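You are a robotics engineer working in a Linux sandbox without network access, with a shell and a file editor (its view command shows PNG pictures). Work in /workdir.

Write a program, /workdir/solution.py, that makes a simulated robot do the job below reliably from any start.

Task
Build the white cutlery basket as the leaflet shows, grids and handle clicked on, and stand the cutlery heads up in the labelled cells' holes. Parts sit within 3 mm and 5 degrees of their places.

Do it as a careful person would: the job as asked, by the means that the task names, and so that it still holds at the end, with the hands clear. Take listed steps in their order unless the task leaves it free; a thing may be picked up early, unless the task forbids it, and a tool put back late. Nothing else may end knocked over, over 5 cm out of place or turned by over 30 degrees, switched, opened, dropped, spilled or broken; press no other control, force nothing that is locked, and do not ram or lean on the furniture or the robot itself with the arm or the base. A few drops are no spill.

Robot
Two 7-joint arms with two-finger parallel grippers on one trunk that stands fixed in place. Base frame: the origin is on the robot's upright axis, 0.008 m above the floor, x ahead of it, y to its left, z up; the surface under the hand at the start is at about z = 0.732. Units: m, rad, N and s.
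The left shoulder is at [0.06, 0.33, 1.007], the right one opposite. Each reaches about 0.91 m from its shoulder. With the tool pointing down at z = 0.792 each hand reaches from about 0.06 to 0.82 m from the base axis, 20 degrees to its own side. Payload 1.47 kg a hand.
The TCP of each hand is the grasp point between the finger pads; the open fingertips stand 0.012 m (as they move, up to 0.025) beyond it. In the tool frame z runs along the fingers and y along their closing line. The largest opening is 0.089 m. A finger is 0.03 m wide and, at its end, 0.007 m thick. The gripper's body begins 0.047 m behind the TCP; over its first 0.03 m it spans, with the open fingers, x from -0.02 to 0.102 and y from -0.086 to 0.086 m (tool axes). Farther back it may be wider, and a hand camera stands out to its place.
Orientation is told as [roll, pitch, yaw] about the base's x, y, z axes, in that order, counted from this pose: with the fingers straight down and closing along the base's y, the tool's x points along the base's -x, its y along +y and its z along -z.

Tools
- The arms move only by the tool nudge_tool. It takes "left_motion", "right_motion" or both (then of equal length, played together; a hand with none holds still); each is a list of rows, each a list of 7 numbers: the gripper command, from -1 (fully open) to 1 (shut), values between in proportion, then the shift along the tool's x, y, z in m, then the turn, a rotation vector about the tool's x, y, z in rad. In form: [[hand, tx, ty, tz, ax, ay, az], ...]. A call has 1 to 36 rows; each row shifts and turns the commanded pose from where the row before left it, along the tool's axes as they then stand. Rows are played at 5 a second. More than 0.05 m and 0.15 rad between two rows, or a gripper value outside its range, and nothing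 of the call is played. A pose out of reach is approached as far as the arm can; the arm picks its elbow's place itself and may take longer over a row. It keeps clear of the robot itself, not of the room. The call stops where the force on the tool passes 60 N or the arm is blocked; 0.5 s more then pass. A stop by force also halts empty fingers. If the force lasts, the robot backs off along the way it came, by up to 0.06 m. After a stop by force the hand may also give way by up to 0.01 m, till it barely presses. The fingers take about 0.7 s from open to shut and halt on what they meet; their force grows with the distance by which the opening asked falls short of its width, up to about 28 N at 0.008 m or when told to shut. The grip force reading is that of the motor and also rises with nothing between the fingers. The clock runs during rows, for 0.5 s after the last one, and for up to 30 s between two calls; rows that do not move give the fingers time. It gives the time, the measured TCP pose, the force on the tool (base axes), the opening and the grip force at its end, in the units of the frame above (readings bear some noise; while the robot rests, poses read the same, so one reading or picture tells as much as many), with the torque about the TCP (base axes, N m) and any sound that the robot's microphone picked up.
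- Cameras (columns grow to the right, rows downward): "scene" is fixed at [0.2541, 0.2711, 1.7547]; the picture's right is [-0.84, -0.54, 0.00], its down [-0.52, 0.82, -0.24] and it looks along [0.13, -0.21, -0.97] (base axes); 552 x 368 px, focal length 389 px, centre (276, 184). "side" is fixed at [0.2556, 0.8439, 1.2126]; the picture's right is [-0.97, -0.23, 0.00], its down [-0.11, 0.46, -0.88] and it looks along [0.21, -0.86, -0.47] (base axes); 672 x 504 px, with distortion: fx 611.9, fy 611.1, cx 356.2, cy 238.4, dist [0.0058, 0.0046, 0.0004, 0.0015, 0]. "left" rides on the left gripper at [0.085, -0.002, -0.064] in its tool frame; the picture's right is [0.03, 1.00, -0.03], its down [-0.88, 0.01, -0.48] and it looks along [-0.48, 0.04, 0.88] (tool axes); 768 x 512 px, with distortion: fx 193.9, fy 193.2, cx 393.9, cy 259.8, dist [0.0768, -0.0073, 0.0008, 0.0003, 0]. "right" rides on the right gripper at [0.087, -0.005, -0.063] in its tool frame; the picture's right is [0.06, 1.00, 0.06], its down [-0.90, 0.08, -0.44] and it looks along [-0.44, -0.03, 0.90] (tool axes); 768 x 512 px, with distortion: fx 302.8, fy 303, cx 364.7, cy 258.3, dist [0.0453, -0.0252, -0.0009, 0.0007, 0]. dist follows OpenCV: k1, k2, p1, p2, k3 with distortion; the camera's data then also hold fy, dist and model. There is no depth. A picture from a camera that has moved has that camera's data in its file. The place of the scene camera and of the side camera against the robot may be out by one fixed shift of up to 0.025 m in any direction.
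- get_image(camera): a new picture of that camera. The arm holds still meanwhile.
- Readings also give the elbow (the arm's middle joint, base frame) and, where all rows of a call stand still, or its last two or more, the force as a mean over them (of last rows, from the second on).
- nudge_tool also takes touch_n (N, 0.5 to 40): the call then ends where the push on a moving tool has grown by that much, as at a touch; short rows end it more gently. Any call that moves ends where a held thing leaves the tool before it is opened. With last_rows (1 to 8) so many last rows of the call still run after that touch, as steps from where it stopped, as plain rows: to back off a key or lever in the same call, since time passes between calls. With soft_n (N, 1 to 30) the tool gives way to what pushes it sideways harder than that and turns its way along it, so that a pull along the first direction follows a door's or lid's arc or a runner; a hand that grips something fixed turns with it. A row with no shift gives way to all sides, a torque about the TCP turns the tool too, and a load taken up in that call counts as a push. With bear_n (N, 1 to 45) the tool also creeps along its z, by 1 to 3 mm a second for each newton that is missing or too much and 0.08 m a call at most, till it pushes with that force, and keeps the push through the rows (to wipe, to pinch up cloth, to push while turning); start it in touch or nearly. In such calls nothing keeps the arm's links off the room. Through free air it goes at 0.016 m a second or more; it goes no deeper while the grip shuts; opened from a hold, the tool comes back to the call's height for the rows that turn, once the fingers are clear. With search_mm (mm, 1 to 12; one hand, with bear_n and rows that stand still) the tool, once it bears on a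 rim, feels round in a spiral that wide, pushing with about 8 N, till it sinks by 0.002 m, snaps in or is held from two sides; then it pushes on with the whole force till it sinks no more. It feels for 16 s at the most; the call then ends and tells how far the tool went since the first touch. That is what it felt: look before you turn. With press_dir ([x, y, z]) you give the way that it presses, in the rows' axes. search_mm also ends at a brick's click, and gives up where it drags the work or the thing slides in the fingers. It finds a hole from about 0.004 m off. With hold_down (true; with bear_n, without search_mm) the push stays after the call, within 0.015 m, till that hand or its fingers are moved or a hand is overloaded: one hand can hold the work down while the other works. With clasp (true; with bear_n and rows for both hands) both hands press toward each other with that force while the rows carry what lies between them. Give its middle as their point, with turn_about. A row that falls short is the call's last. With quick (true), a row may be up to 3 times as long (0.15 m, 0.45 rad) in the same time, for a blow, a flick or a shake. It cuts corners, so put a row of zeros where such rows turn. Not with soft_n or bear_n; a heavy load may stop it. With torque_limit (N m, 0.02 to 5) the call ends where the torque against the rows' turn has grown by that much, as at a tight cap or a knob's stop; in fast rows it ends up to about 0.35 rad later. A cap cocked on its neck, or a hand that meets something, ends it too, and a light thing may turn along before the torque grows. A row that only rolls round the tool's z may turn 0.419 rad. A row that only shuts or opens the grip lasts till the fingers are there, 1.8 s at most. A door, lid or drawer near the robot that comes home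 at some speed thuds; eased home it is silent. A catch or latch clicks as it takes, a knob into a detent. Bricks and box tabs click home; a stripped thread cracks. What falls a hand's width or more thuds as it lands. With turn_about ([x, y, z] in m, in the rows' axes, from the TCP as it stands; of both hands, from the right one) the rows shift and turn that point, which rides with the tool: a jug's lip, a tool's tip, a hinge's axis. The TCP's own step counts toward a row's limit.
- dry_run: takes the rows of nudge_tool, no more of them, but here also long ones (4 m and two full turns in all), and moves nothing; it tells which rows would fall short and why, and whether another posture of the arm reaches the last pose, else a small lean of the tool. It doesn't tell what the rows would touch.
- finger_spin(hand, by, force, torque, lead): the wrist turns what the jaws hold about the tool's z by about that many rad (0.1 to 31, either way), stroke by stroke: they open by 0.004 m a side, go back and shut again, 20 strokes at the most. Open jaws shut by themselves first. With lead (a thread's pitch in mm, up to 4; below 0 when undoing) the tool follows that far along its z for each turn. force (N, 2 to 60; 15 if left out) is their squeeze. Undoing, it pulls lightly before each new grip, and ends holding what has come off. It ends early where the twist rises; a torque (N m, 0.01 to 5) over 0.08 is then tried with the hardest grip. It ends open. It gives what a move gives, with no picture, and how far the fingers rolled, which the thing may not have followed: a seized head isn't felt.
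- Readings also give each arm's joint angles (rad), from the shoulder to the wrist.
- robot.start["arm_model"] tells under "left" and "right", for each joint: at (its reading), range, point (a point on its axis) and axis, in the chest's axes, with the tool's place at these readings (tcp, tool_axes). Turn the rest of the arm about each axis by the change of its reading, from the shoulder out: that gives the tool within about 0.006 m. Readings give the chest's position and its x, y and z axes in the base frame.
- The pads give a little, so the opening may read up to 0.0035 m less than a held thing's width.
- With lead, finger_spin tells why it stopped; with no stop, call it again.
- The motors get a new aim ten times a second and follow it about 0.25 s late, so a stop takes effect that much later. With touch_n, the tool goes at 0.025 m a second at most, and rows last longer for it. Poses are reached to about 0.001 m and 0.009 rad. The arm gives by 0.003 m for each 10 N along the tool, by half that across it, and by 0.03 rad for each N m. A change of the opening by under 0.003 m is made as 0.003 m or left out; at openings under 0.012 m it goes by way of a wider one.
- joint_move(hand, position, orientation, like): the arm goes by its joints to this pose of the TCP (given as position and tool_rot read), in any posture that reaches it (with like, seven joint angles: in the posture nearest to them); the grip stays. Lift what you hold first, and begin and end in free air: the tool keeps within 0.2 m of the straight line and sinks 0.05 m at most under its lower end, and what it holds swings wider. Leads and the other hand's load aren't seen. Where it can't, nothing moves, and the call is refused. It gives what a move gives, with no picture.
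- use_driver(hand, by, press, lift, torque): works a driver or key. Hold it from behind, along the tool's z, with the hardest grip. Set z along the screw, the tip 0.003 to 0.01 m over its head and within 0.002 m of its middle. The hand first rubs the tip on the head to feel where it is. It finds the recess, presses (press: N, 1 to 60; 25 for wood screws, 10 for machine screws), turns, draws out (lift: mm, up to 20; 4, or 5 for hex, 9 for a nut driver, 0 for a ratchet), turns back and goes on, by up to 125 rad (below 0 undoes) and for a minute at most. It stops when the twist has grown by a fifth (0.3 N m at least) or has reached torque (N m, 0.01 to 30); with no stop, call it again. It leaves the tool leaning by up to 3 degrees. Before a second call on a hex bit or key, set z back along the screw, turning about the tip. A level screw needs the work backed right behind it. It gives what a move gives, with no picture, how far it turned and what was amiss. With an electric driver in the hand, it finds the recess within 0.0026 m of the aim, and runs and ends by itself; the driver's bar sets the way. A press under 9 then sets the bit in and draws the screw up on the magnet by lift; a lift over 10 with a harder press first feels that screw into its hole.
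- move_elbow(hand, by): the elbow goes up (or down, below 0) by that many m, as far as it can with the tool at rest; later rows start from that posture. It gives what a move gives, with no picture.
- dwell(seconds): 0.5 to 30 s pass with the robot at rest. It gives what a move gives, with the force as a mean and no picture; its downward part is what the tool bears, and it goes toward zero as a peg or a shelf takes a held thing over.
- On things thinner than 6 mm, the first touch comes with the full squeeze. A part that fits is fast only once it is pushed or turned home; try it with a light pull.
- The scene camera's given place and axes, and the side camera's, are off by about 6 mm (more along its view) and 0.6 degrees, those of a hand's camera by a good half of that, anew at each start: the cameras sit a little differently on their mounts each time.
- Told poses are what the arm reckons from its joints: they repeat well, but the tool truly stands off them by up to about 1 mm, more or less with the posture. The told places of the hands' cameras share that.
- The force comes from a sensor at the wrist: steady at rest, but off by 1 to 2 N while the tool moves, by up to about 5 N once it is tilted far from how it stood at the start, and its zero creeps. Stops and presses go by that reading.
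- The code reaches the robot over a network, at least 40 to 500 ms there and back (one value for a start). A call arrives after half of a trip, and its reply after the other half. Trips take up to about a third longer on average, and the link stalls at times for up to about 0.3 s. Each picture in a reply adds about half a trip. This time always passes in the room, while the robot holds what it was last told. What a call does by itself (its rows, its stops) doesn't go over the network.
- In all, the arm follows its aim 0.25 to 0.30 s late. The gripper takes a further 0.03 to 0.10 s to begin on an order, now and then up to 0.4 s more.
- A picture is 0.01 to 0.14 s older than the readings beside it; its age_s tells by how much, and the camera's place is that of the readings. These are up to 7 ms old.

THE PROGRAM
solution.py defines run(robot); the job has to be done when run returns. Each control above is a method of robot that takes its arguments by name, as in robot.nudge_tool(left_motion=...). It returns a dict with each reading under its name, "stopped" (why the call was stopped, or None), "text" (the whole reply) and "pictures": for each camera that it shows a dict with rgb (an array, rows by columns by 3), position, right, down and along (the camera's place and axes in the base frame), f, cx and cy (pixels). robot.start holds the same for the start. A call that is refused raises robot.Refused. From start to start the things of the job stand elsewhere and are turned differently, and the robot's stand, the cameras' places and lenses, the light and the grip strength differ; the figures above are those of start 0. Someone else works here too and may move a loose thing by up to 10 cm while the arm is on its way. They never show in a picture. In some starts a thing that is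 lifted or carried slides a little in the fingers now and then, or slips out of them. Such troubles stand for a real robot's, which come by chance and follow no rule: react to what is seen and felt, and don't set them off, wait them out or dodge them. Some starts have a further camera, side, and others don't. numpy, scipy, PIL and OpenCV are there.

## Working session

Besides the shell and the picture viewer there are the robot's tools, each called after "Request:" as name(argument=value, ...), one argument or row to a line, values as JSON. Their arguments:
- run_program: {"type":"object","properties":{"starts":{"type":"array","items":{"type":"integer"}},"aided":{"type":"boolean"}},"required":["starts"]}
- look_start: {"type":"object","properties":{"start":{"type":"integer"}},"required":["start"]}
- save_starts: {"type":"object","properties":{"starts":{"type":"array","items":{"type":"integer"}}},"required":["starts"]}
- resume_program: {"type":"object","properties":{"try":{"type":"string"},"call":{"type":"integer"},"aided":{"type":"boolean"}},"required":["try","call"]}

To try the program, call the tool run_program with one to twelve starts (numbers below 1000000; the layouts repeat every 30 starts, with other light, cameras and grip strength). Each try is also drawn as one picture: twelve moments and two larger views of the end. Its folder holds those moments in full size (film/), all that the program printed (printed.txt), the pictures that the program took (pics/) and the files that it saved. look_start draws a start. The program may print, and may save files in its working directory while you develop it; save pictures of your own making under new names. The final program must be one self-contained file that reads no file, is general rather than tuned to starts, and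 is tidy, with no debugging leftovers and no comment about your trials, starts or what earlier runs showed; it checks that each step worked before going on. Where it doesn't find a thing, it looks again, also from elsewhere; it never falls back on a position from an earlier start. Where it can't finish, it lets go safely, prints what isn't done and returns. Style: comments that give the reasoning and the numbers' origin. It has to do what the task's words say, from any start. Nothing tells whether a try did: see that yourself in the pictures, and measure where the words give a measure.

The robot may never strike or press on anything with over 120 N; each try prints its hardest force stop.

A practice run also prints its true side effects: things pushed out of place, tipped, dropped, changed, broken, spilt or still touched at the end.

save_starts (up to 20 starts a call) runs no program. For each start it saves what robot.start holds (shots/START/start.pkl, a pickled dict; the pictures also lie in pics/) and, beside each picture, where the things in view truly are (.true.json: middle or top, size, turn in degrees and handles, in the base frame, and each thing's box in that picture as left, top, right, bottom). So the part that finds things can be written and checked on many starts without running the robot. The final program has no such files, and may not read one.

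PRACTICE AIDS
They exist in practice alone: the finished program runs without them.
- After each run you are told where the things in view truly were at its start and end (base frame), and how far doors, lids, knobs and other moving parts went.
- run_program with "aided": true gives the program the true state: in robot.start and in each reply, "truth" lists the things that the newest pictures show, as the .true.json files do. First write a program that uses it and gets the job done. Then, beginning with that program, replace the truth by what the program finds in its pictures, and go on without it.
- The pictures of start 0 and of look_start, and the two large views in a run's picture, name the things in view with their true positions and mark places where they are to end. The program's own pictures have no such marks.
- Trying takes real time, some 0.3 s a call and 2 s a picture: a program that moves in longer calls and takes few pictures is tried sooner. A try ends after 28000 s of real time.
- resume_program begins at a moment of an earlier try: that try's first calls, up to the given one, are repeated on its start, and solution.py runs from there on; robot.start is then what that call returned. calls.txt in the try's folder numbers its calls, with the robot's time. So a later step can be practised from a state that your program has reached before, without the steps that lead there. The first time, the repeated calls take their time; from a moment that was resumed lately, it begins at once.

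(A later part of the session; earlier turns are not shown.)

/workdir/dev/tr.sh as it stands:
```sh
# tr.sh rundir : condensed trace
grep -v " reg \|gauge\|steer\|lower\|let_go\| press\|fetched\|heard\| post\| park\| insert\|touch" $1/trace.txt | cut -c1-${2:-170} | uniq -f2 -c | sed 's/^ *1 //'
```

Request:
run_program(
  starts=[348,349,351,353,354,355,356,357,358,359],
  aided=true,
)

```text
start 348: the program ran to its end; ended at 1572 s after 765 calls; force stops 0; side effects: none; picture: runs/055_start348/film.png
truly, at the start (base frame, m): grey divider middle [0.639, 0.189, 0.786], turned -104.0 degrees; grey divider middle [0.629, 0.147, 0.786], turned -104.0 degrees; blue fork middle [0.535, -0.18, 0.765], turned -104.0 degrees; blue fork middle [0.509, -0.285, 0.765], turned -104.0 degrees; red spoon middle [0.499, -0.32, 0.765], turned -104.0 degrees; red spoon middle [0.525, -0.214, 0.765], turned -104.0 degrees; yellow teaspoon middle [0.502, -0.246, 0.765], turned -104.0 degrees; yellow teaspoon middle [0.476, -0.352, 0.765], turned -104.0 degrees; teal grid middle [0.568, 0.312, 0.756], turned -48.0 degrees; teal grid middle [0.475, 0.147, 0.756], turned 1.0 degrees; teal grid middle [0.69, 0.34, 0.756], turned -36.0 degrees; teal handle middle [0.76, 0.235, 0.797], turned 170.0 degrees; white cutlery basket middle [0.632, -0.032, 0.788], turned -104.0 degrees; cutlery basket board middle [0.588, -0.021, 0.753], turned -104.0 degrees
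truly, at the end (base frame, m): grey divider middle [0.615, -0.072, 0.79], turned -104.0 degrees; grey divider middle [0.635, 0.01, 0.79], turned -104.0 degrees; blue fork middle [0.642, 0.031, 0.844], turned -104.0 degrees; blue fork middle [0.651, 0.071, 0.844], turned -104.0 degrees; red spoon middle [0.622, -0.05, 0.842], turned -104.0 degrees; red spoon middle [0.63, -0.01, 0.842], turned -104.0 degrees; yellow teaspoon middle [0.6, -0.131, 0.827], turned -104.0 degrees; yellow teaspoon middle [0.609, -0.094, 0.827], turned -104.0 degrees; teal grid middle [0.625, -0.031, 0.832], turned 76.0 degrees; teal grid middle [0.605, -0.112, 0.832], turned -104.0 degrees; teal grid middle [0.645, 0.051, 0.832], turned 76.0 degrees; teal handle middle [0.657, -0.038, 0.844], turned 76.0 degrees; white cutlery basket middle [0.632, -0.032, 0.788], turned -104.0 degrees
The basket is built and the cutlery stands in it.

start 349: the program ran to its end; ended at 1228 s after 788 calls; force stops 0; side effects: none; picture: runs/055_start349/film.png
truly, at the start (base frame, m): grey divider middle [0.409, 0.254, 0.786], turned -83.0 degrees; grey divider middle [0.414, 0.211, 0.786], turned -83.0 degrees; blue fork middle [0.44, -0.131, 0.765], turned -83.0 degrees; blue fork middle [0.452, -0.24, 0.765], turned -83.0 degrees; red spoon middle [0.455, -0.276, 0.765], turned -83.0 degrees; red spoon middle [0.442, -0.167, 0.765], turned -83.0 degrees; yellow teaspoon middle [0.432, -0.205, 0.765], turned -83.0 degrees; yellow teaspoon middle [0.444, -0.314, 0.765], turned -83.0 degrees; teal grid middle [0.273, 0.352, 0.757], turned -85.0 degrees; teal grid middle [0.295, 0.175, 0.757], turned -80.0 degrees; teal grid middle [0.409, 0.316, 0.757], turned -153.0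 degrees; teal handle middle [0.505, 0.306, 0.797], turned -97.0 degrees; white cutlery basket middle [0.479, 0.043, 0.789], turned -83.0 degrees; cutlery basket board middle [0.434, 0.038, 0.753], turned -83.0 degrees; basket leaflet middle [0.762, 0.071, 0.869], turned -80.0 degrees
truly, at the end (base frame, m): grey divider middle [0.477, 0.001, 0.79], turned 97.0 degrees; grey divider middle [0.467, 0.085, 0.79], turned 97.0 degrees; blue fork middle [0.466, 0.107, 0.845], turned -83.0 degrees; blue fork middle [0.461, 0.148, 0.845], turned -83.0 degrees; red spoon middle [0.474, 0.022, 0.843], turned -83.0 degrees; red spoon middle [0.468, 0.064, 0.843], turned -83.0 degrees; yellow teaspoon middle [0.479, -0.021, 0.828], turned -84.0 degrees; yellow teaspoon middle [0.484, -0.062, 0.828], turned -83.0 degrees; teal grid middle [0.482, -0.042, 0.833], turned -83.0 degrees; teal grid middle [0.472, 0.043, 0.833], turned 97.0 degrees; teal grid middle [0.462, 0.127, 0.833], turned 97.0 degrees; teal handle middle [0.505, 0.046, 0.845], turned 97.0 degrees; white cutlery basket middle [0.479, 0.044, 0.789], turned -83.0 degrees; cutlery basket board middle [0.434, 0.038, 0.753], turned -83.0 degrees
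The basket is built and the cutlery stands in it.

start 351: the program ran to its end; ended at 1243 s after 799 calls; force stops 0; side effects: none; picture: runs/055_start351/film.png
truly, at the start (base frame, m): grey divider middle [0.594, 0.262, 0.779], turned -95.0 degrees; grey divider middle [0.591, 0.219, 0.779], turned -95.0 degrees; blue fork middle [0.55, -0.116, 0.758], turned -95.0 degrees; blue fork middle [0.541, -0.223, 0.758], turned -95.0 degrees; red spoon middle [0.536, -0.259, 0.758], turned -95.0 degrees; red spoon middle [0.545, -0.151, 0.758], turned -95.0 degrees; yellow teaspoon middle [0.528, -0.186, 0.758], turned -95.0 degrees; yellow teaspoon middle [0.519, -0.294, 0.758], turned -95.0 degrees; teal grid middle [0.442, 0.137, 0.75], turned 89.0 degrees; teal grid middle [0.463, 0.024, 0.75], turned -95.0 degrees; teal grid middle [0.63, 0.439, 0.741], turned 178.0 degrees; teal handle middle [0.715, 0.303, 0.79], turned -143.0 degrees; white cutlery basket middle [0.621, 0.044, 0.782], turned -95.0 degrees; cutlery basket board middle [0.576, 0.048, 0.746], turned -95.0 degrees
truly, at the end (base frame, m): grey divider middle [0.611, 0.003, 0.783], turned -95.0 degrees; grey divider middle [0.618, 0.086, 0.783], turned -95.0 degrees; blue fork middle [0.625, 0.148, 0.837], turned -95.0 degrees; blue fork middle [0.621, 0.108, 0.837], turned -95.0 degrees; red spoon middle [0.613, 0.024, 0.835], turned -95.0 degrees; red spoon middle [0.616, 0.065, 0.835], turned -95.0 degrees; yellow teaspoon middle [0.607, -0.058, 0.82], turned -95.0 degrees; yellow teaspoon middle [0.609, -0.019, 0.82], turned -95.0 degrees; teal grid middle [0.615, 0.044, 0.825], turned 85.0 degrees; teal grid middle [0.608, -0.039, 0.825], turned 85.0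 degrees; teal grid middle [0.622, 0.128, 0.825], turned 85.0 degrees; teal handle middle [0.647, 0.042, 0.837], turned -95.0 degrees
The basket is built and the cutlery stands in it.

start 353: the program ran to its end; ended at 1334 s after 823 calls; force stops 0; side effects: none; picture: runs/055_start353/film.png
truly, at the start (base frame, m): grey divider middle [0.399, 0.284, 0.786], turned -84.0 degrees; grey divider middle [0.403, 0.242, 0.786], turned -84.0 degrees; blue fork middle [0.423, -0.094, 0.765], turned -84.0 degrees; blue fork middle [0.433, -0.201, 0.765], turned -84.0 degrees; red spoon middle [0.435, -0.237, 0.765], turned -84.0 degrees; red spoon middle [0.424, -0.129, 0.765], turned -84.0 degrees; yellow teaspoon middle [0.413, -0.167, 0.765], turned -84.0 degrees; yellow teaspoon middle [0.424, -0.274, 0.765], turned -84.0 degrees; teal grid middle [0.29, 0.33, 0.757], turned -160.0 degrees; teal grid middle [0.296, 0.183, 0.757], turned 102.0 degrees; teal grid middle [0.396, 0.353, 0.757], turned 84.0 degrees; teal handle middle [0.495, 0.335, 0.797], turned 71.0 degrees; white cutlery basket middle [0.464, 0.077, 0.788], turned -84.0 degrees; cutlery basket board middle [0.419, 0.072, 0.753], turned -84.0 degrees; basket leaflet middle [0.732, 0.21, 0.869], turned -72.0 degrees
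truly, at the end (base frame, m): grey divider middle [0.462, 0.034, 0.79], turned -84.0 degrees; grey divider middle [0.453, 0.118, 0.79], turned -84.0 degrees; blue fork middle [0.449, 0.14, 0.843], turned -84.0 degrees; blue fork middle [0.446, 0.18, 0.843], turned -84.0 degrees; red spoon middle [0.457, 0.097, 0.841], turned -84.0 degrees; red spoon middle [0.457, 0.058, 0.841], turned -84.0 degrees; yellow teaspoon middle [0.463, 0.014, 0.827], turned -84.0 degrees; yellow teaspoon middle [0.466, -0.026, 0.827], turned -84.0 degrees; teal grid middle [0.465, -0.007, 0.831], turned -84.0 degrees; teal grid middle [0.457, 0.076, 0.831], turned -84.0 degrees; teal grid middle [0.449, 0.159, 0.831], turned 96.0 degrees; teal handle middle [0.489, 0.079, 0.843], turned -84.0 degrees; white cutlery basket middle [0.464, 0.077, 0.788], turned -84.0 degrees; cutlery basket board middle [0.419, 0.072, 0.753], turned -84.0 degrees
Trying again: the hand caught on the teaspoon.
The basket is built and the cutlery stands in it.

start 354: the program ran to its end; ended at 1598 s after 1000 calls; force stops 0; side effects: none; picture: runs/055_start354/film.png
truly, at the start (base frame, m): grey divider middle [0.551, 0.227, 0.783], turned -80.0 degrees; grey divider middle [0.558, 0.184, 0.783], turned -80.0 degrees; blue fork middle [0.603, -0.156, 0.762], turned -80.0 degrees; blue fork middle [0.621, -0.265, 0.762], turned -80.0 degrees; red spoon middle [0.625, -0.301, 0.762], turned -80.0 degrees; red spoon middle [0.607, -0.193, 0.762], turned -80.0 degrees; yellow teaspoon middle [0.598, -0.231, 0.762], turned -80.0 degrees; yellow teaspoon middle [0.617, -0.34, 0.762], turned -80.0 degrees; teal grid middle [0.522, 0.108, 0.753], turned -3.0 degrees; teal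 grid middle [0.392, 0.291, 0.753], turned 77.0 degrees; teal grid middle [0.53, 0.356, 0.753], turned 61.0 degrees; teal handle middle [0.634, 0.308, 0.794], turned 156.0 degrees; white cutlery basket middle [0.632, 0.02, 0.786], turned -80.0 degrees; cutlery basket board middle [0.587, 0.012, 0.75], turned -80.0 degrees
truly, at the end (base frame, m): grey divider middle [0.632, -0.024, 0.787], turned 100.0 degrees; grey divider middle [0.618, 0.06, 0.787], turned 100.0 degrees; blue fork middle [0.609, 0.122, 0.842], turned -80.0 degrees; blue fork middle [0.615, 0.082, 0.842], turned -80.0 degrees; red spoon middle [0.627, -0.002, 0.84], turned -80.0 degrees; red spoon middle [0.621, 0.039, 0.84], turned -80.0 degrees; yellow teaspoon middle [0.641, -0.085, 0.825], turned -81.0 degrees; yellow teaspoon middle [0.635, -0.045, 0.825], turned -81.0 degrees; teal grid middle [0.611, 0.102, 0.83], turned 100.0 degrees; teal grid middle [0.625, 0.018, 0.83], turned 100.0 degrees; teal grid middle [0.64, -0.066, 0.83], turned -81.0 degrees; teal handle middle [0.658, 0.024, 0.842], turned -80.0 degrees
Trying again: no spoon was found.
The basket is built and the cutlery stands in it.

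start 355: the program ran to its end; ended at 1304 s after 763 calls; force stops 0; side effects: none; picture: runs/055_start355/film.png
truly, at the start (base frame, m): grey divider middle [0.692, 0.262, 0.792], turned -96.0 degrees; grey divider middle [0.688, 0.218, 0.792], turned -96.0 degrees; blue fork middle [0.635, -0.128, 0.771], turned -96.0 degrees; blue fork middle [0.623, -0.239, 0.771], turned -96.0 degrees; red spoon middle [0.617, -0.276, 0.771], turned -96.0 degrees; red spoon middle [0.629, -0.165, 0.771], turned -96.0 degrees; yellow teaspoon middle [0.61, -0.2, 0.771], turned -96.0 degrees; yellow teaspoon middle [0.598, -0.311, 0.771], turned -96.0 degrees; teal grid middle [0.615, 0.379, 0.762], turned 60.0 degrees; teal grid middle [0.541, 0.256, 0.762], turned 141.0 degrees; teal grid middle [0.729, 0.331, 0.762], turned -102.0 degrees; teal handle middle [0.781, 0.301, 0.804], turned 73.0 degrees
truly, at the end (base frame, m): grey divider middle [0.702, -0.006, 0.796], turned -96.0 degrees; grey divider middle [0.712, 0.08, 0.796], turned -96.0 degrees; blue fork middle [0.719, 0.144, 0.852], turned -96.0 degrees; blue fork middle [0.715, 0.104, 0.852], turned -97.0 degrees; red spoon middle [0.703, 0.017, 0.85], turned -96.0 degrees; red spoon middle [0.709, 0.058, 0.85], turned -96.0 degrees; yellow teaspoon middle [0.699, -0.029, 0.835], turned -97.0 degrees; yellow teaspoon middle [0.695, -0.07, 0.835], turned -96.0 degrees; teal grid middle [0.717, 0.123, 0.84], turned 84.0 degrees; teal grid middle [0.707, 0.037, 0.84], turned 84.0 degrees; teal grid middle [0.698, -0.049, 0.84], turned 84.0 degrees; teal handle middle [0.74, 0.033, 0.852], turned 84.0 degrees
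The basket is built and the cutlery stands in it.

start 356: the program ran to its end; ended at 1340 s after 851 calls; force stops 0; side effects: none; picture: runs/055_start356/film.png
truly, at the start (base frame, m): grey divider middle [0.569, 0.251, 0.792], turned -80.0 degrees; grey divider middle [0.576, 0.209, 0.792], turned -80.0 degrees; blue fork middle [0.619, -0.121, 0.772], turned -80.0 degrees; blue fork middle [0.637, -0.226, 0.772], turned -80.0 degrees; red spoon middle [0.641, -0.261, 0.772], turned -80.0 degrees; red spoon middle [0.623, -0.156, 0.772], turned -80.0 degrees; yellow teaspoon middle [0.615, -0.193, 0.772], turned -80.0 degrees; yellow teaspoon middle [0.633, -0.298, 0.772], turned -80.0 degrees; teal grid middle [0.428, 0.359, 0.763], turned 97.0 degrees; teal grid middle [0.449, 0.181, 0.763], turned -126.0 degrees; teal grid middle [0.541, 0.389, 0.763], turned -150.0 degrees; teal handle middle [0.651, 0.342, 0.803], turned 1.0 degrees; white cutlery basket middle [0.648, 0.05, 0.795], turned -80.0 degrees; cutlery basket board middle [0.604, 0.043, 0.76], turned -80.0 degrees
truly, at the end (base frame, m): grey divider middle [0.648, 0.008, 0.796], turned 100.0 degrees; grey divider middle [0.635, 0.089, 0.796], turned 100.0 degrees; blue fork middle [0.625, 0.149, 0.849], turned -80.0 degrees; blue fork middle [0.632, 0.111, 0.849], turned -80.0 degrees; red spoon middle [0.637, 0.069, 0.847], turned -80.0 degrees; red spoon middle [0.644, 0.028, 0.847], turned -80.0 degrees; yellow teaspoon middle [0.652, -0.013, 0.833], turned -80.0 degrees; yellow teaspoon middle [0.659, -0.051, 0.833], turned -80.0 degrees; teal grid middle [0.642, 0.049, 0.837], turned -80.0 degrees; teal grid middle [0.628, 0.13, 0.837], turned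 100.0 degrees; teal grid middle [0.656, -0.033, 0.837], turned 100.0 degrees; teal handle middle [0.673, 0.054, 0.849], turned -80.0 degrees
Trying again: the grid left the left hand.
Trying again: the grid is no longer where it was.
The basket is built and the cutlery stands in it.

start 357: the program ran to its end; ended at 1322 s after 767 calls; force stops 0; side effects: none; picture: runs/055_start357/film.png
truly, at the start (base frame, m): grey divider middle [0.37, 0.238, 0.79], turned -88.0 degrees; grey divider middle [0.394, 0.187, 0.79], turned -89.0 degrees; blue fork middle [0.385, -0.144, 0.769], turned -89.0 degrees; blue fork middle [0.386, -0.25, 0.769], turned -89.0 degrees; red spoon middle [0.385, -0.286, 0.769], turned -89.0 degrees; red spoon middle [0.384, -0.18, 0.769], turned -89.0 degrees; yellow teaspoon middle [0.37, -0.215, 0.769], turned -89.0 degrees; yellow teaspoon middle [0.371, -0.321, 0.769], turned -89.0 degrees; teal grid middle [0.244, 0.279, 0.761], turned 59.0 degrees; teal grid middle [0.259, 0.08, 0.761], turned 4.0 degrees; teal grid middle [0.426, 0.393, 0.759], turned -59.0 degrees; teal handle middle [0.474, 0.272, 0.801], turned 47.0 degrees; white cutlery basket middle [0.44, 0.019, 0.792], turned -89.0 degrees; cutlery basket board middle [0.396, 0.018, 0.757], turned -89.0 degrees
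truly, at the end (base frame, m): grey divider middle [0.433, -0.022, 0.794], turned 91.0 degrees; grey divider middle [0.432, 0.06, 0.794], turned 91.0 degrees; blue fork middle [0.432, 0.119, 0.846], turned -89.0 degrees; blue fork middle [0.433, 0.082, 0.846], turned -89.0 degrees; red spoon middle [0.433, -0.001, 0.844], turned -89.0 degrees; red spoon middle [0.431, 0.038, 0.844], turned -89.0 degrees; yellow teaspoon middle [0.432, -0.043, 0.83], turned -90.0 degrees; yellow teaspoon middle [0.433, -0.084, 0.83], turned -90.0 degrees; teal grid middle [0.434, -0.063, 0.835], turned 91.0 degrees; teal grid middle [0.432, 0.101, 0.835], turned -89.0 degrees; teal grid middle [0.433, 0.019, 0.835], turned 91.0 degrees; teal handle middle [0.465, 0.019, 0.846], turned 91.0 degrees; white cutlery basket middle [0.44, 0.019, 0.792], turned -89.0 degrees; cutlery basket board middle [0.396, 0.018, 0.757], turned -89.0 degrees
The basket is built and the cutlery stands in it.

start 358: the program ran to its end; ended at 1738 s after 1042 calls; force stops 0; side effects: none; picture: runs/055_start358/film.png
truly, at the start (base frame, m): grey divider middle [0.455, 0.246, 0.788], turned -85.0 degrees; grey divider middle [0.458, 0.205, 0.788], turned -85.0 degrees; blue fork middle [0.476, -0.127, 0.767], turned -85.0 degrees; blue fork middle [0.485, -0.233, 0.767], turned -85.0 degrees; red spoon middle [0.487, -0.268, 0.767], turned -85.0 degrees; red spoon middle [0.477, -0.162, 0.767], turned -85.0 degrees; yellow teaspoon middle [0.466, -0.199, 0.767], turned -85.0 degrees; yellow teaspoon middle [0.476, -0.305, 0.767], turned -85.0 degrees; teal grid middle [0.285, 0.405, 0.755], turned 135.0 degrees; teal grid middle [0.382, 0.161, 0.759], turned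 101.0 degrees; teal grid middle [0.479, 0.31, 0.759], turned 95.0 degrees; teal handle middle [0.559, 0.311, 0.798], turned -113.0 degrees; white cutlery basket middle [0.518, 0.041, 0.79], turned -85.0 degrees; cutlery basket board middle [0.474, 0.037, 0.755], turned -85.0 degrees
truly, at the end (base frame, m): grey divider middle [0.508, 0.081, 0.791], turned -85.0 degrees; grey divider middle [0.515, -0.001, 0.791], turned -84.0 degrees; blue fork middle [0.503, 0.142, 0.844], turned -85.0 degrees; blue fork middle [0.506, 0.103, 0.844], turned -85.0 degrees; red spoon middle [0.512, 0.021, 0.842], turned -85.0 degrees; red spoon middle [0.509, 0.061, 0.842], turned -85.0 degrees; yellow teaspoon middle [0.517, -0.021, 0.828], turned -85.0 degrees; yellow teaspoon middle [0.519, -0.062, 0.828], turned -85.0 degrees; teal grid middle [0.511, 0.04, 0.832], turned 95.0 degrees; teal grid middle [0.504, 0.122, 0.832], turned -85.0 degrees; teal grid middle [0.519, -0.042, 0.832], turned 95.0 degrees; teal handle middle [0.543, 0.043, 0.844], turned -85.0 degrees; white cutlery basket middle [0.518, 0.041, 0.79], turned -85.0 degrees
Trying again: the grid did not go in.
The basket is built and the cutlery stands in it.

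start 359: the program ran to its end; ended at 1635 s after 864 calls; force stops 0; side effects: none; picture: runs/055_start359/film.png
truly, at the start (base frame, m): grey divider middle [0.396, 0.224, 0.794], turned -88.0 degrees; grey divider middle [0.397, 0.181, 0.794], turned -88.0 degrees; blue fork middle [0.396, -0.164, 0.773], turned -88.0 degrees; blue fork middle [0.4, -0.274, 0.773], turned -88.0 degrees; red spoon middle [0.399, -0.311, 0.773], turned -88.0 degrees; red spoon middle [0.395, -0.2, 0.773], turned -88.0 degrees; yellow teaspoon middle [0.382, -0.238, 0.773], turned -88.0 degrees; yellow teaspoon middle [0.385, -0.348, 0.773], turned -88.0 degrees; teal grid middle [0.265, 0.365, 0.764], turned -132.0 degrees; teal grid middle [0.261, 0.016, 0.764], turned 106.0 degrees; teal grid middle [0.423, 0.293, 0.764], turned 135.0 degrees; teal handle middle [0.511, 0.257, 0.805], turned -66.0 degrees; white cutlery basket middle [0.449, 0.007, 0.797], turned -88.0 degrees; cutlery basket board middle [0.403, 0.006, 0.76], turned -88.0 degrees; basket leaflet middle [0.721, -0.011, 0.877], turned -100.0 degrees
truly, at the end (base frame, m): grey divider middle [0.444, -0.036, 0.798], turned -88.0 degrees; grey divider middle [0.441, 0.049, 0.798], turned 92.0 degrees; blue fork middle [0.441, 0.071, 0.853], turned -88.0 degrees; blue fork middle [0.44, 0.113, 0.853], turned -88.0 degrees; red spoon middle [0.44, 0.028, 0.851], turned -88.0 degrees; red spoon middle [0.442, -0.013, 0.851], turned -88.0 degrees; yellow teaspoon middle [0.445, -0.1, 0.836], turned -88.0 degrees; yellow teaspoon middle [0.444, -0.058, 0.836], turned -88.0 degrees; teal grid middle [0.442, 0.007, 0.841], turned 92.0 degrees; teal grid middle [0.445, -0.079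, 0.841], turned -88.0 degrees; teal grid middle [0.439, 0.092, 0.841], turned 92.0 degrees; teal handle middle [0.475, 0.008, 0.853], turned 92.0 degrees; white cutlery basket middle [0.45, 0.007, 0.797], turned -88.0 degrees; cutlery basket board middle [0.403, 0.006, 0.76], turned -88.0 degrees
The basket is built and the cutlery stands in it.
```

```bash
cd /workdir; for s in 353 354 358; do echo "== $s"; bash dev/tr.sh runs/055_start$s 200 | grep -B4 -A9 TROUBLE; done
```

```text
== 353
677 1094s  finish left 0.49 43.67 cpu 0.74
704 1140s square True [5.2]
706 1140s locate teaspoon [-0.6  0.3 -1.7] [ 0.1 -1.3 -0.2] 84:49 ('true', 0, 0) cpu 1.38
706 1140s PLAN teaspoon right cost 0.4 at [-143.8 -347.    18.3] tilt90 yaw-174 open 21.12 to [   0.  -104.3    3.7] tilt0 yaw-175 h 43.0 cpu 3.73
750 1212s TROUBLE the hand caught on the teaspoon yellow 71:29/87:42;
753 1214s locate teaspoon [-0.2 -0.   0.1] [ -5.6  -9.6 -39.2] 63:38 ('true', 14, -46) cpu 1.34
753 1214s  finish left 0.0 43.67 cpu 0.71
773 1251s square False [21.2]
775 1251s locate teaspoon [-0.3 -0.5 -1.6] [ -7.7  -7.  -29.8] 49:41/72:35 ('true', 11, -39) cpu 2.31
775 1251s  finish left 0.0 43.67 cpu 0.67
789 1279s square True [5.2]
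791 1279s locate teaspoon [-1.1  0.7 -0.5] [-0.4 -2.   2.4] 80:44/60:40 ('true', 0, 0) cpu 2.48
814 1315s locate fork [-0.5  0.1 -1. ] [-0.3  0.1 -3.3] 89:58 ('true', 0, 0) cpu 0.87
814 1315s locate fork [-1.1  0.6 -0.7] [ 0.5 -0.6 -3.7] 80:56 ('true', 0, 0) cpu 0.9
== 354
645 1036s search 4 {'spoon': 1} -> 11 cpu 0.92
669 1067s search 4 {'spoon': 1} -> 11 cpu 0.95
689 1091s search 4 {'spoon': 1} -> 11 cpu 0.97
711 1119s search 4 {'spoon': 1} -> 11 cpu 0.87
711 1119s TROUBLE no spoon was found red 45:47/52:73; red 45:46/30:69;
737 1152s search 4 {'spoon': 1} -> 11 cpu 1.3
763 1185s search 4 {'spoon': 1} -> 12 cpu 3.82
763 1185s PLAN spoon right cost 0.0 at [-145.  -326.9    8.9] tilt84 yaw-162 open 21.31 to [  0.  -20.8   3.7] tilt0 yaw-170 h 43.0 cpu 3.3
801 1256s TROUBLE the spoon has slid too far in the fingers red 15:34/40:28; red 23:32/62:38;
819 1283s locate spoon [ 0.3  0.1 -0.2] [-0.1 -0.5 -0.3] 71:53/80:37 ('true', 0, -1) cpu 2.18
819 1283s  finish right 0.0 44.44 cpu 0.88
841 1324s square True [5.1]
843 1324s locate spoon [ 0.5  0.6 -0.3] [-0.   1.4 -0.2] 85:50/90:65 ('true', 2, 0) cpu 1.96
843 1324s PLAN teaspoon right cost 0.0 at [-150.2 -351.8   17.9] tilt90 yaw-170 open 39.31 to [  0.  -64.5   3.7] tilt0 yaw-170 h 43.0 cpu 1.99
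882 1393s locate teaspoon [ 0.4  0.6 -0.2] [ 1.5 -0.5 13.6] 70:31/72:33 ('true', 1, 14) cpu 1.89
882 1393s  finish right 0.49 44.44 cpu 0.66
904 1433s square True [5.1]
906 1433s locate teaspoon [-0.9  0.4 -1. ] [ 0.4 -0.7 -1.7] 78:32/85:40 ('true', 1, -1) cpu 1.83
== 358
232 368s locate grid [-0.1  0.1 -0.1] [ 0.2 -0.2  0.1] 87:167/91:124 ('true', 0, 0) cpu 0.24
232 368s PLAN grid left cost 0.63 at [-192.5  382.9   -3.7] tilt12 yaw-134 open 78.48 to [ 0.   0.  73.5] tilt0 yaw-175 h 0.0 cpu 5.33
276 450s locate grid [ 0.   0.1 -0.3] [0.5 0.3 0.2] 91:159/93:94 ('true', 0, 0) cpu 0.27
276 450s PLAN grid left cost 0.91 at [ -8.2 271.6   0.4] tilt1 yaw5 open 66.48 to [  0.  -82.7  73.5] tilt0 yaw-175 h 0.0 cpu 1.79
402 636s TROUBLE the grid did not go in teal 79:150/69:63;
477 785s REFUSED joint_move left  [ 1.38 -0.46  0.39  1.71  0.45  1.56  0.49] [-0.15 -0.01  1.26]
478 787s TROUBLE no free way for the left hand teal 79:150/69:63;
493 824s search 3 {'grid': 1} -> 12 cpu 1.57
493 824s PLAN grid left cost 0.0 at [-123.2   -5.2    1.2] tilt2 yaw-175 open 78.48 to [  0.  -82.7  73.5] tilt0 yaw-175 h 0.0 cpu 0.16
536 896s locate grid [ 0.  -1.3  1.4] [ 0.1  0.2 -0.1] 91:174/84:137 ('true', 0, 0) cpu 0.25
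536 896s  finish left 0.0 0 cpu 0.03
554 928s push_home grid True
556 928s locate grid [-0.6 -0.4 -0.1] [-0.2  0.3 -0.2] 93:142/93:124 ('true', 0, 0) cpu 0.33
556 928s PLAN handle left cost 0.0 at [ 72.3 265.5   0.4] tilt0 yaw-23 open 39.15 to [32.1  0.  45.8] tilt0 yaw5 h 0.0 cpu 0.13
592 988s locate handle [-0.2 -0.1 -0.3] [-0.2  0.   0.1] 88:96/88:100 ('true', 0, 0) cpu 0.43
592 988s PLAN fork right cost 0.0 at [-142.2 -163.    17.1] tilt90 yaw-175 open 26.96 to [  0.  102.8   3.6] tilt0 yaw-175 h 37.0 cpu 1.98
```

```bash
cd /workdir && cat src/j_fit.py
```

```text
# ----------------------------------------------------------------------------------------------
# Taking one part to its place
# ----------------------------------------------------------------------------------------------

SEATED = 0.002  # a part counts as home within this height of its seat; the task allows 3 mm
# After a miss, a part is tried this many times its play to the side.
DITHERS = [(0, 0), (0, 0), (0, 1), (0, -1), (1, 0), (-1, 0), (1, 1), (-1, -1), (1, -1), (-1, 1)]


class Transfer:
    """Carries out a plan. One hand works, and the other one's camera watches from the side."""

    def __init__(self, rig, plan):
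        self.rig, self.scene, (self.arm, self.grip, self.pick, self.put) = rig, rig.scene, plan
        self.part, self.kind = self.pick.part, self.pick.part.kind
        self.watcher, self.post, self.arm.heard_snap = rig.other(self.arm), None, False

    @property
    def goal(self):
        return self.scene.basket @ self.put.goal.place

    @property
    def height(self):
        return self.part.T[2, 3] - self.goal[2, 3]

    def post_watcher(self):
        """Have the other camera look at the goal, out of the working arm's way."""
        if self.post and apart(self.watcher.tool, self.post.T)[0] < 0.005:
            return
        stances = [Stance(self.arm.tool, self.arm.joints, 0), self.pick.stance, self.put.stance]
        hand, hover = hand_shape(self.grip.width), raised(self.goal, self.put.goal.mouth + HOVER)
        bodies = [(hand, raised(stance.T, up)) for stance in stances for up in (-0.03, 0.03)]
        bodies.append((hand, raised(self.goal @ self.grip.T, self.put.height)))
        space = Space(self.scene, self.scene.bodies() + bodies + self.part.bodies(hover),
                      [(self.arm, stance.joints) for stance in stances])
        points = apply(hover, self.kind.shape.skin)
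        points = points[points[:, 2] < points[:, 2].min() + 0.02][::3]
        self.post = self.rig.vantage(self.watcher, points, 1.0 if self.watcher is self.rig.right else -1.0, 0.85, 0.2,
                                     space, self.scene.bodies(self.part) + [(hand, self.put.stance.T)])
        try:
            if not self.post:
                raise Trouble("no place to watch from")
            self.rig.travel(self.watcher, self.post, has_right_of_way=False)
        except Trouble:
            self.rig.park(self.watcher)

    def check_neighbours(self, view):
        """Someone may have put another part where the hand is about to go."""
        for part in self.scene.parts:
            if part is not self.part and not part.seated and norm(part.middle - self.part.middle) < 0.22:
                _, counts = fit_pose(part.kind.shape, part.T, [view], self.scene.bodies(part), (4, 2.5),
                                     [0.002] * 3 + [0.03] * 3, pose(part.kind.middle))
                if counts[0, 1] > 30 and share(counts) < 0.35:
                    self.scene.lose(part)
                    raise Trouble(f"a {part.kind.name} is no longer where it was")

    def check_part(self, views):
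        """Refine the part's pose by the pictures so far; if it has stirred, by the last one alone.

        Pictures from along the hand's way tell little about height and tilt, so those are kept.
        """
        level = inv(self.part.T) @ pose(self.part.middle)
        for own, reaches, slide, enough in ((views, (4, 2, 1.5), MM, 0.4), (views[-1:], (8, 4, 2, 1.5), 0.003, FOUND)):
            T, counts = fit_pose(self.kind.shape, self.part.T, own, self.scene.bodies(self.part), reaches,
                                 (slide, slide, 0.0001, 0.001, 0.001, 20 * slide), level)
            if counts[-1, 1] < 15 or share(counts[-1]) > enough:
                self.part.T, views[:] = self.scene.settled(self.kind, T), own
                return
        raise Trouble(f"the {self.kind.name} is no longer where it was")

    def fetch(self):
        """Come down to the part in stages, looking again at each, then grip it and lift it clear."""
        arm, part, pick, views = self.arm, self.part, self.pick, []
        self.rig.make_room(arm, pick.stance, part.T @ pick.twin @ self.grip.T, pick.opening)
        self.rig.travel_over(arm, pick.stance)
        self.post_watcher()
        arm.set_gap(pick.opening)
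        for standoff in (STANDOFF, 0, 0):
            views.append(self.rig.picture(arm))
            self.check_part(views)
            T = pose(standoff * pick.way) @ part.T @ pick.twin @ self.grip.T
            if apart(T, arm.aim)[0] > 0.01:
                self.check_neighbours(views[-1])
            if apart(T, arm.aim)[0] > 0.6 * MM and not arm.feel(T) and apart(T, arm.tool)[0] > 2 * MM:
                raise Trouble(f"the hand met something on its way to the {self.kind.name}")
        arm.set_gap(0)
        if abs(arm.gap - self.grip.width) > 0.0025:
            raise Trouble(f"the fingers shut to {arm.gap / MM:.1f} mm, which is not the {self.kind.name}")
        arm.part, arm.held, arm.width = part, inv(self.grip.T), self.grip.width
        if not arm.feel(raised(arm.aim, 0.025), force=15):
            raise Trouble(f"the {self.kind.name} did not come free")

    def gauge(self):
        """Measure the part against the basket in both cameras, so that their own errors cancel."""
        def fit(start):
            T, counts = fit_pose(self.kind.shape, self.part.T @ pads @ start @ inv(pads), views, others,
                                 (5, 2.5, 1.5, 1), (0.003, 0.001, 0.003, 0.01, 0.1, 0.01), pads)
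            return T, share(counts)

        views, others = [self.rig.picture(arm) for arm in self.rig.arms], self.scene.bodies(self.part)
        self.scene.follow(views)
        # Between flat pads a part can only slide along them and turn about the closing line.
        pads = inv(self.arm.held) @ shift(z=fingertip(self.grip.width) - 0.007)
        T, quality = fit(np.eye(4))
        if quality < 0.75:
            slides = itertools.product((0, 0.008, -0.008), (0, 0.008), (0, 0.15, -0.15, 0.35, -0.35, 0.6, -0.6))
            T, quality = max((fit(shift(x, 0, z) @ turn(EY, angle)) for x, z, angle in slides), key=lambda fit: fit[1])
        if quality < 0.5:
            raise Trouble(f"the {self.kind.name} is not to be seen in the fingers")
        self.part.T, self.arm.held = T, inv(self.arm.tool) @ T

    def steer(self, T):
        """Bring the part to T. If the arm ends farther from its aim than it should, the rest is added on."""
        arm = self.arm
        for _ in range(2):
            if not arm.feel(T @ inv(arm.held)):
                raise Trouble(f"the {self.kind.name} met something over its place")
            if apart(arm.aim, arm.tool)[0] < 1.3 * MM:
                return
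            arm.aim = arm.tool

    def align(self, aside):
        """Hold the part just over the mouth of its place, measuring till little is left to correct."""
        for _ in range(4):
            self.gauge()
            T = raised(self.goal, self.put.goal.mouth + 0.004)
            miss = self.kind.offset(self.part.T, raised(T, self.part.T[2, 3] - T[2, 3]))
            if self.kind.offset(self.arm.held, inv(self.grip.T)) > 0.006:
                self.replan([self.put.goal])
            self.steer(aside @ T)
            if miss < 1.5 * self.kind.play:
                return

    def replan(self, goals):
        """Plan the rest of the way for the part as it sits in the fingers now."""
        self.grip = self.grip._replace(T=inv(self.arm.held))
        space = Space(self.scene, self.scene.bodies(self.part))
        put = next(filter(None, (plan_put(space, self.arm, goal, self.grip) for goal in goals)), None)
        if not put:
            raise Trouble(f"the {self.kind.name} has slid too far in the fingers")
        self.put = put[1]

    def bring(self):
        self.rig.travel_over(self.arm, self.put.stance)
        self.post_watcher()
        if not self.arm.feel(self.put.stance.T):
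            self.arm.move(raised(self.arm.aim, 0.015), speed=0.03)

    def lower(self, height, force, speed):
        return self.arm.feel(raised(self.arm.aim, height - self.height), force=force, speed=speed)

    def insert(self):
        """Feel the part into its place and let go. True if it was felt or heard to go home."""
        arm, goal = self.arm, self.put.goal
        self.bring()
        for dither in DITHERS:
            aside = shift(*np.array(dither) * self.kind.play)
            self.align(aside)
            free = arm.force
            if goal.entry:
                arm.feel(*(aside @ self.scene.basket @ T @ inv(arm.held) for T in goal.entry), force=7, speed=0.02)
            self.lower(max(goal.fall - 0.004, self.put.height), self.kind.touch, 0.012)
            if self.height < goal.fall + MM:
                break
            arm.move(raised(arm.tool, goal.mouth + 0.005 - self.height), speed=0.03)
        else:
            self.scene.sure = False
            raise Trouble(f"the {self.kind.name} did not go in")
        home = False
        if self.put.height > 0:
            self.lower(self.put.height, 4, 0.025)
        elif self.kind.snaps:
            self.lower(0, 3, 0.02)
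            home = arm.press(arm.held[:3, 3], self.goal[2, 3] - 0.003, free)
        else:
            home = not self.lower(-0.003, 4, 0.02) and abs(self.height) < SEATED
        self.let_go()
        return home

    def deliver(self):
        """Insert the part, starting afresh after a mishap as long as it is still in the hand."""
        for _ in range(2):
            try:
                return self.insert()
            except Trouble:
                if not self.arm.part or not self.scene.sure:
                    raise
                self.arm.feel(raised(self.arm.tool, 0.02), force=10)
        return self.insert()

    def set_down(self):
        self.bring()
        self.lower(-0.02, 2.5, 0.008)
        self.let_go()

    def give_back(self):
        """Free the hand after a mishap: a part that it still holds is laid on the board."""
        arm = self.arm
        for rest in self.kind.rests:
            with contextlib.suppress(Trouble):
                if arm.part:
                    self.replan(lay_bys(self.scene, self.part, rest))
                    self.set_down()
        with contextlib.suppress(Trouble):
            if arm.part:
                arm.feel(raised(arm.aim, -0.015 - self.rig.height(arm, arm.aim)), force=3, speed=0.012)
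                self.let_go()
        arm.set_gap(arm.asked_gap or max(arm.gap + 0.006, self.put.opening))
        if self.rig.height(arm, arm.tool) < TRAVEL_HEIGHT:
            arm.feel(arm.tool @ shift(z=-STANDOFF), force=10)

    def let_go(self):
        arm = self.arm
        arm.part = None
        arm.move(arm.tool)  # takes any push off the part first
        arm.set_gap(self.put.opening)
        if not arm.feel(pose(STANDOFF * self.put.way) @ arm.aim, force=6):
            raise Trouble(f"the hand caught on the {self.kind.name}")
```

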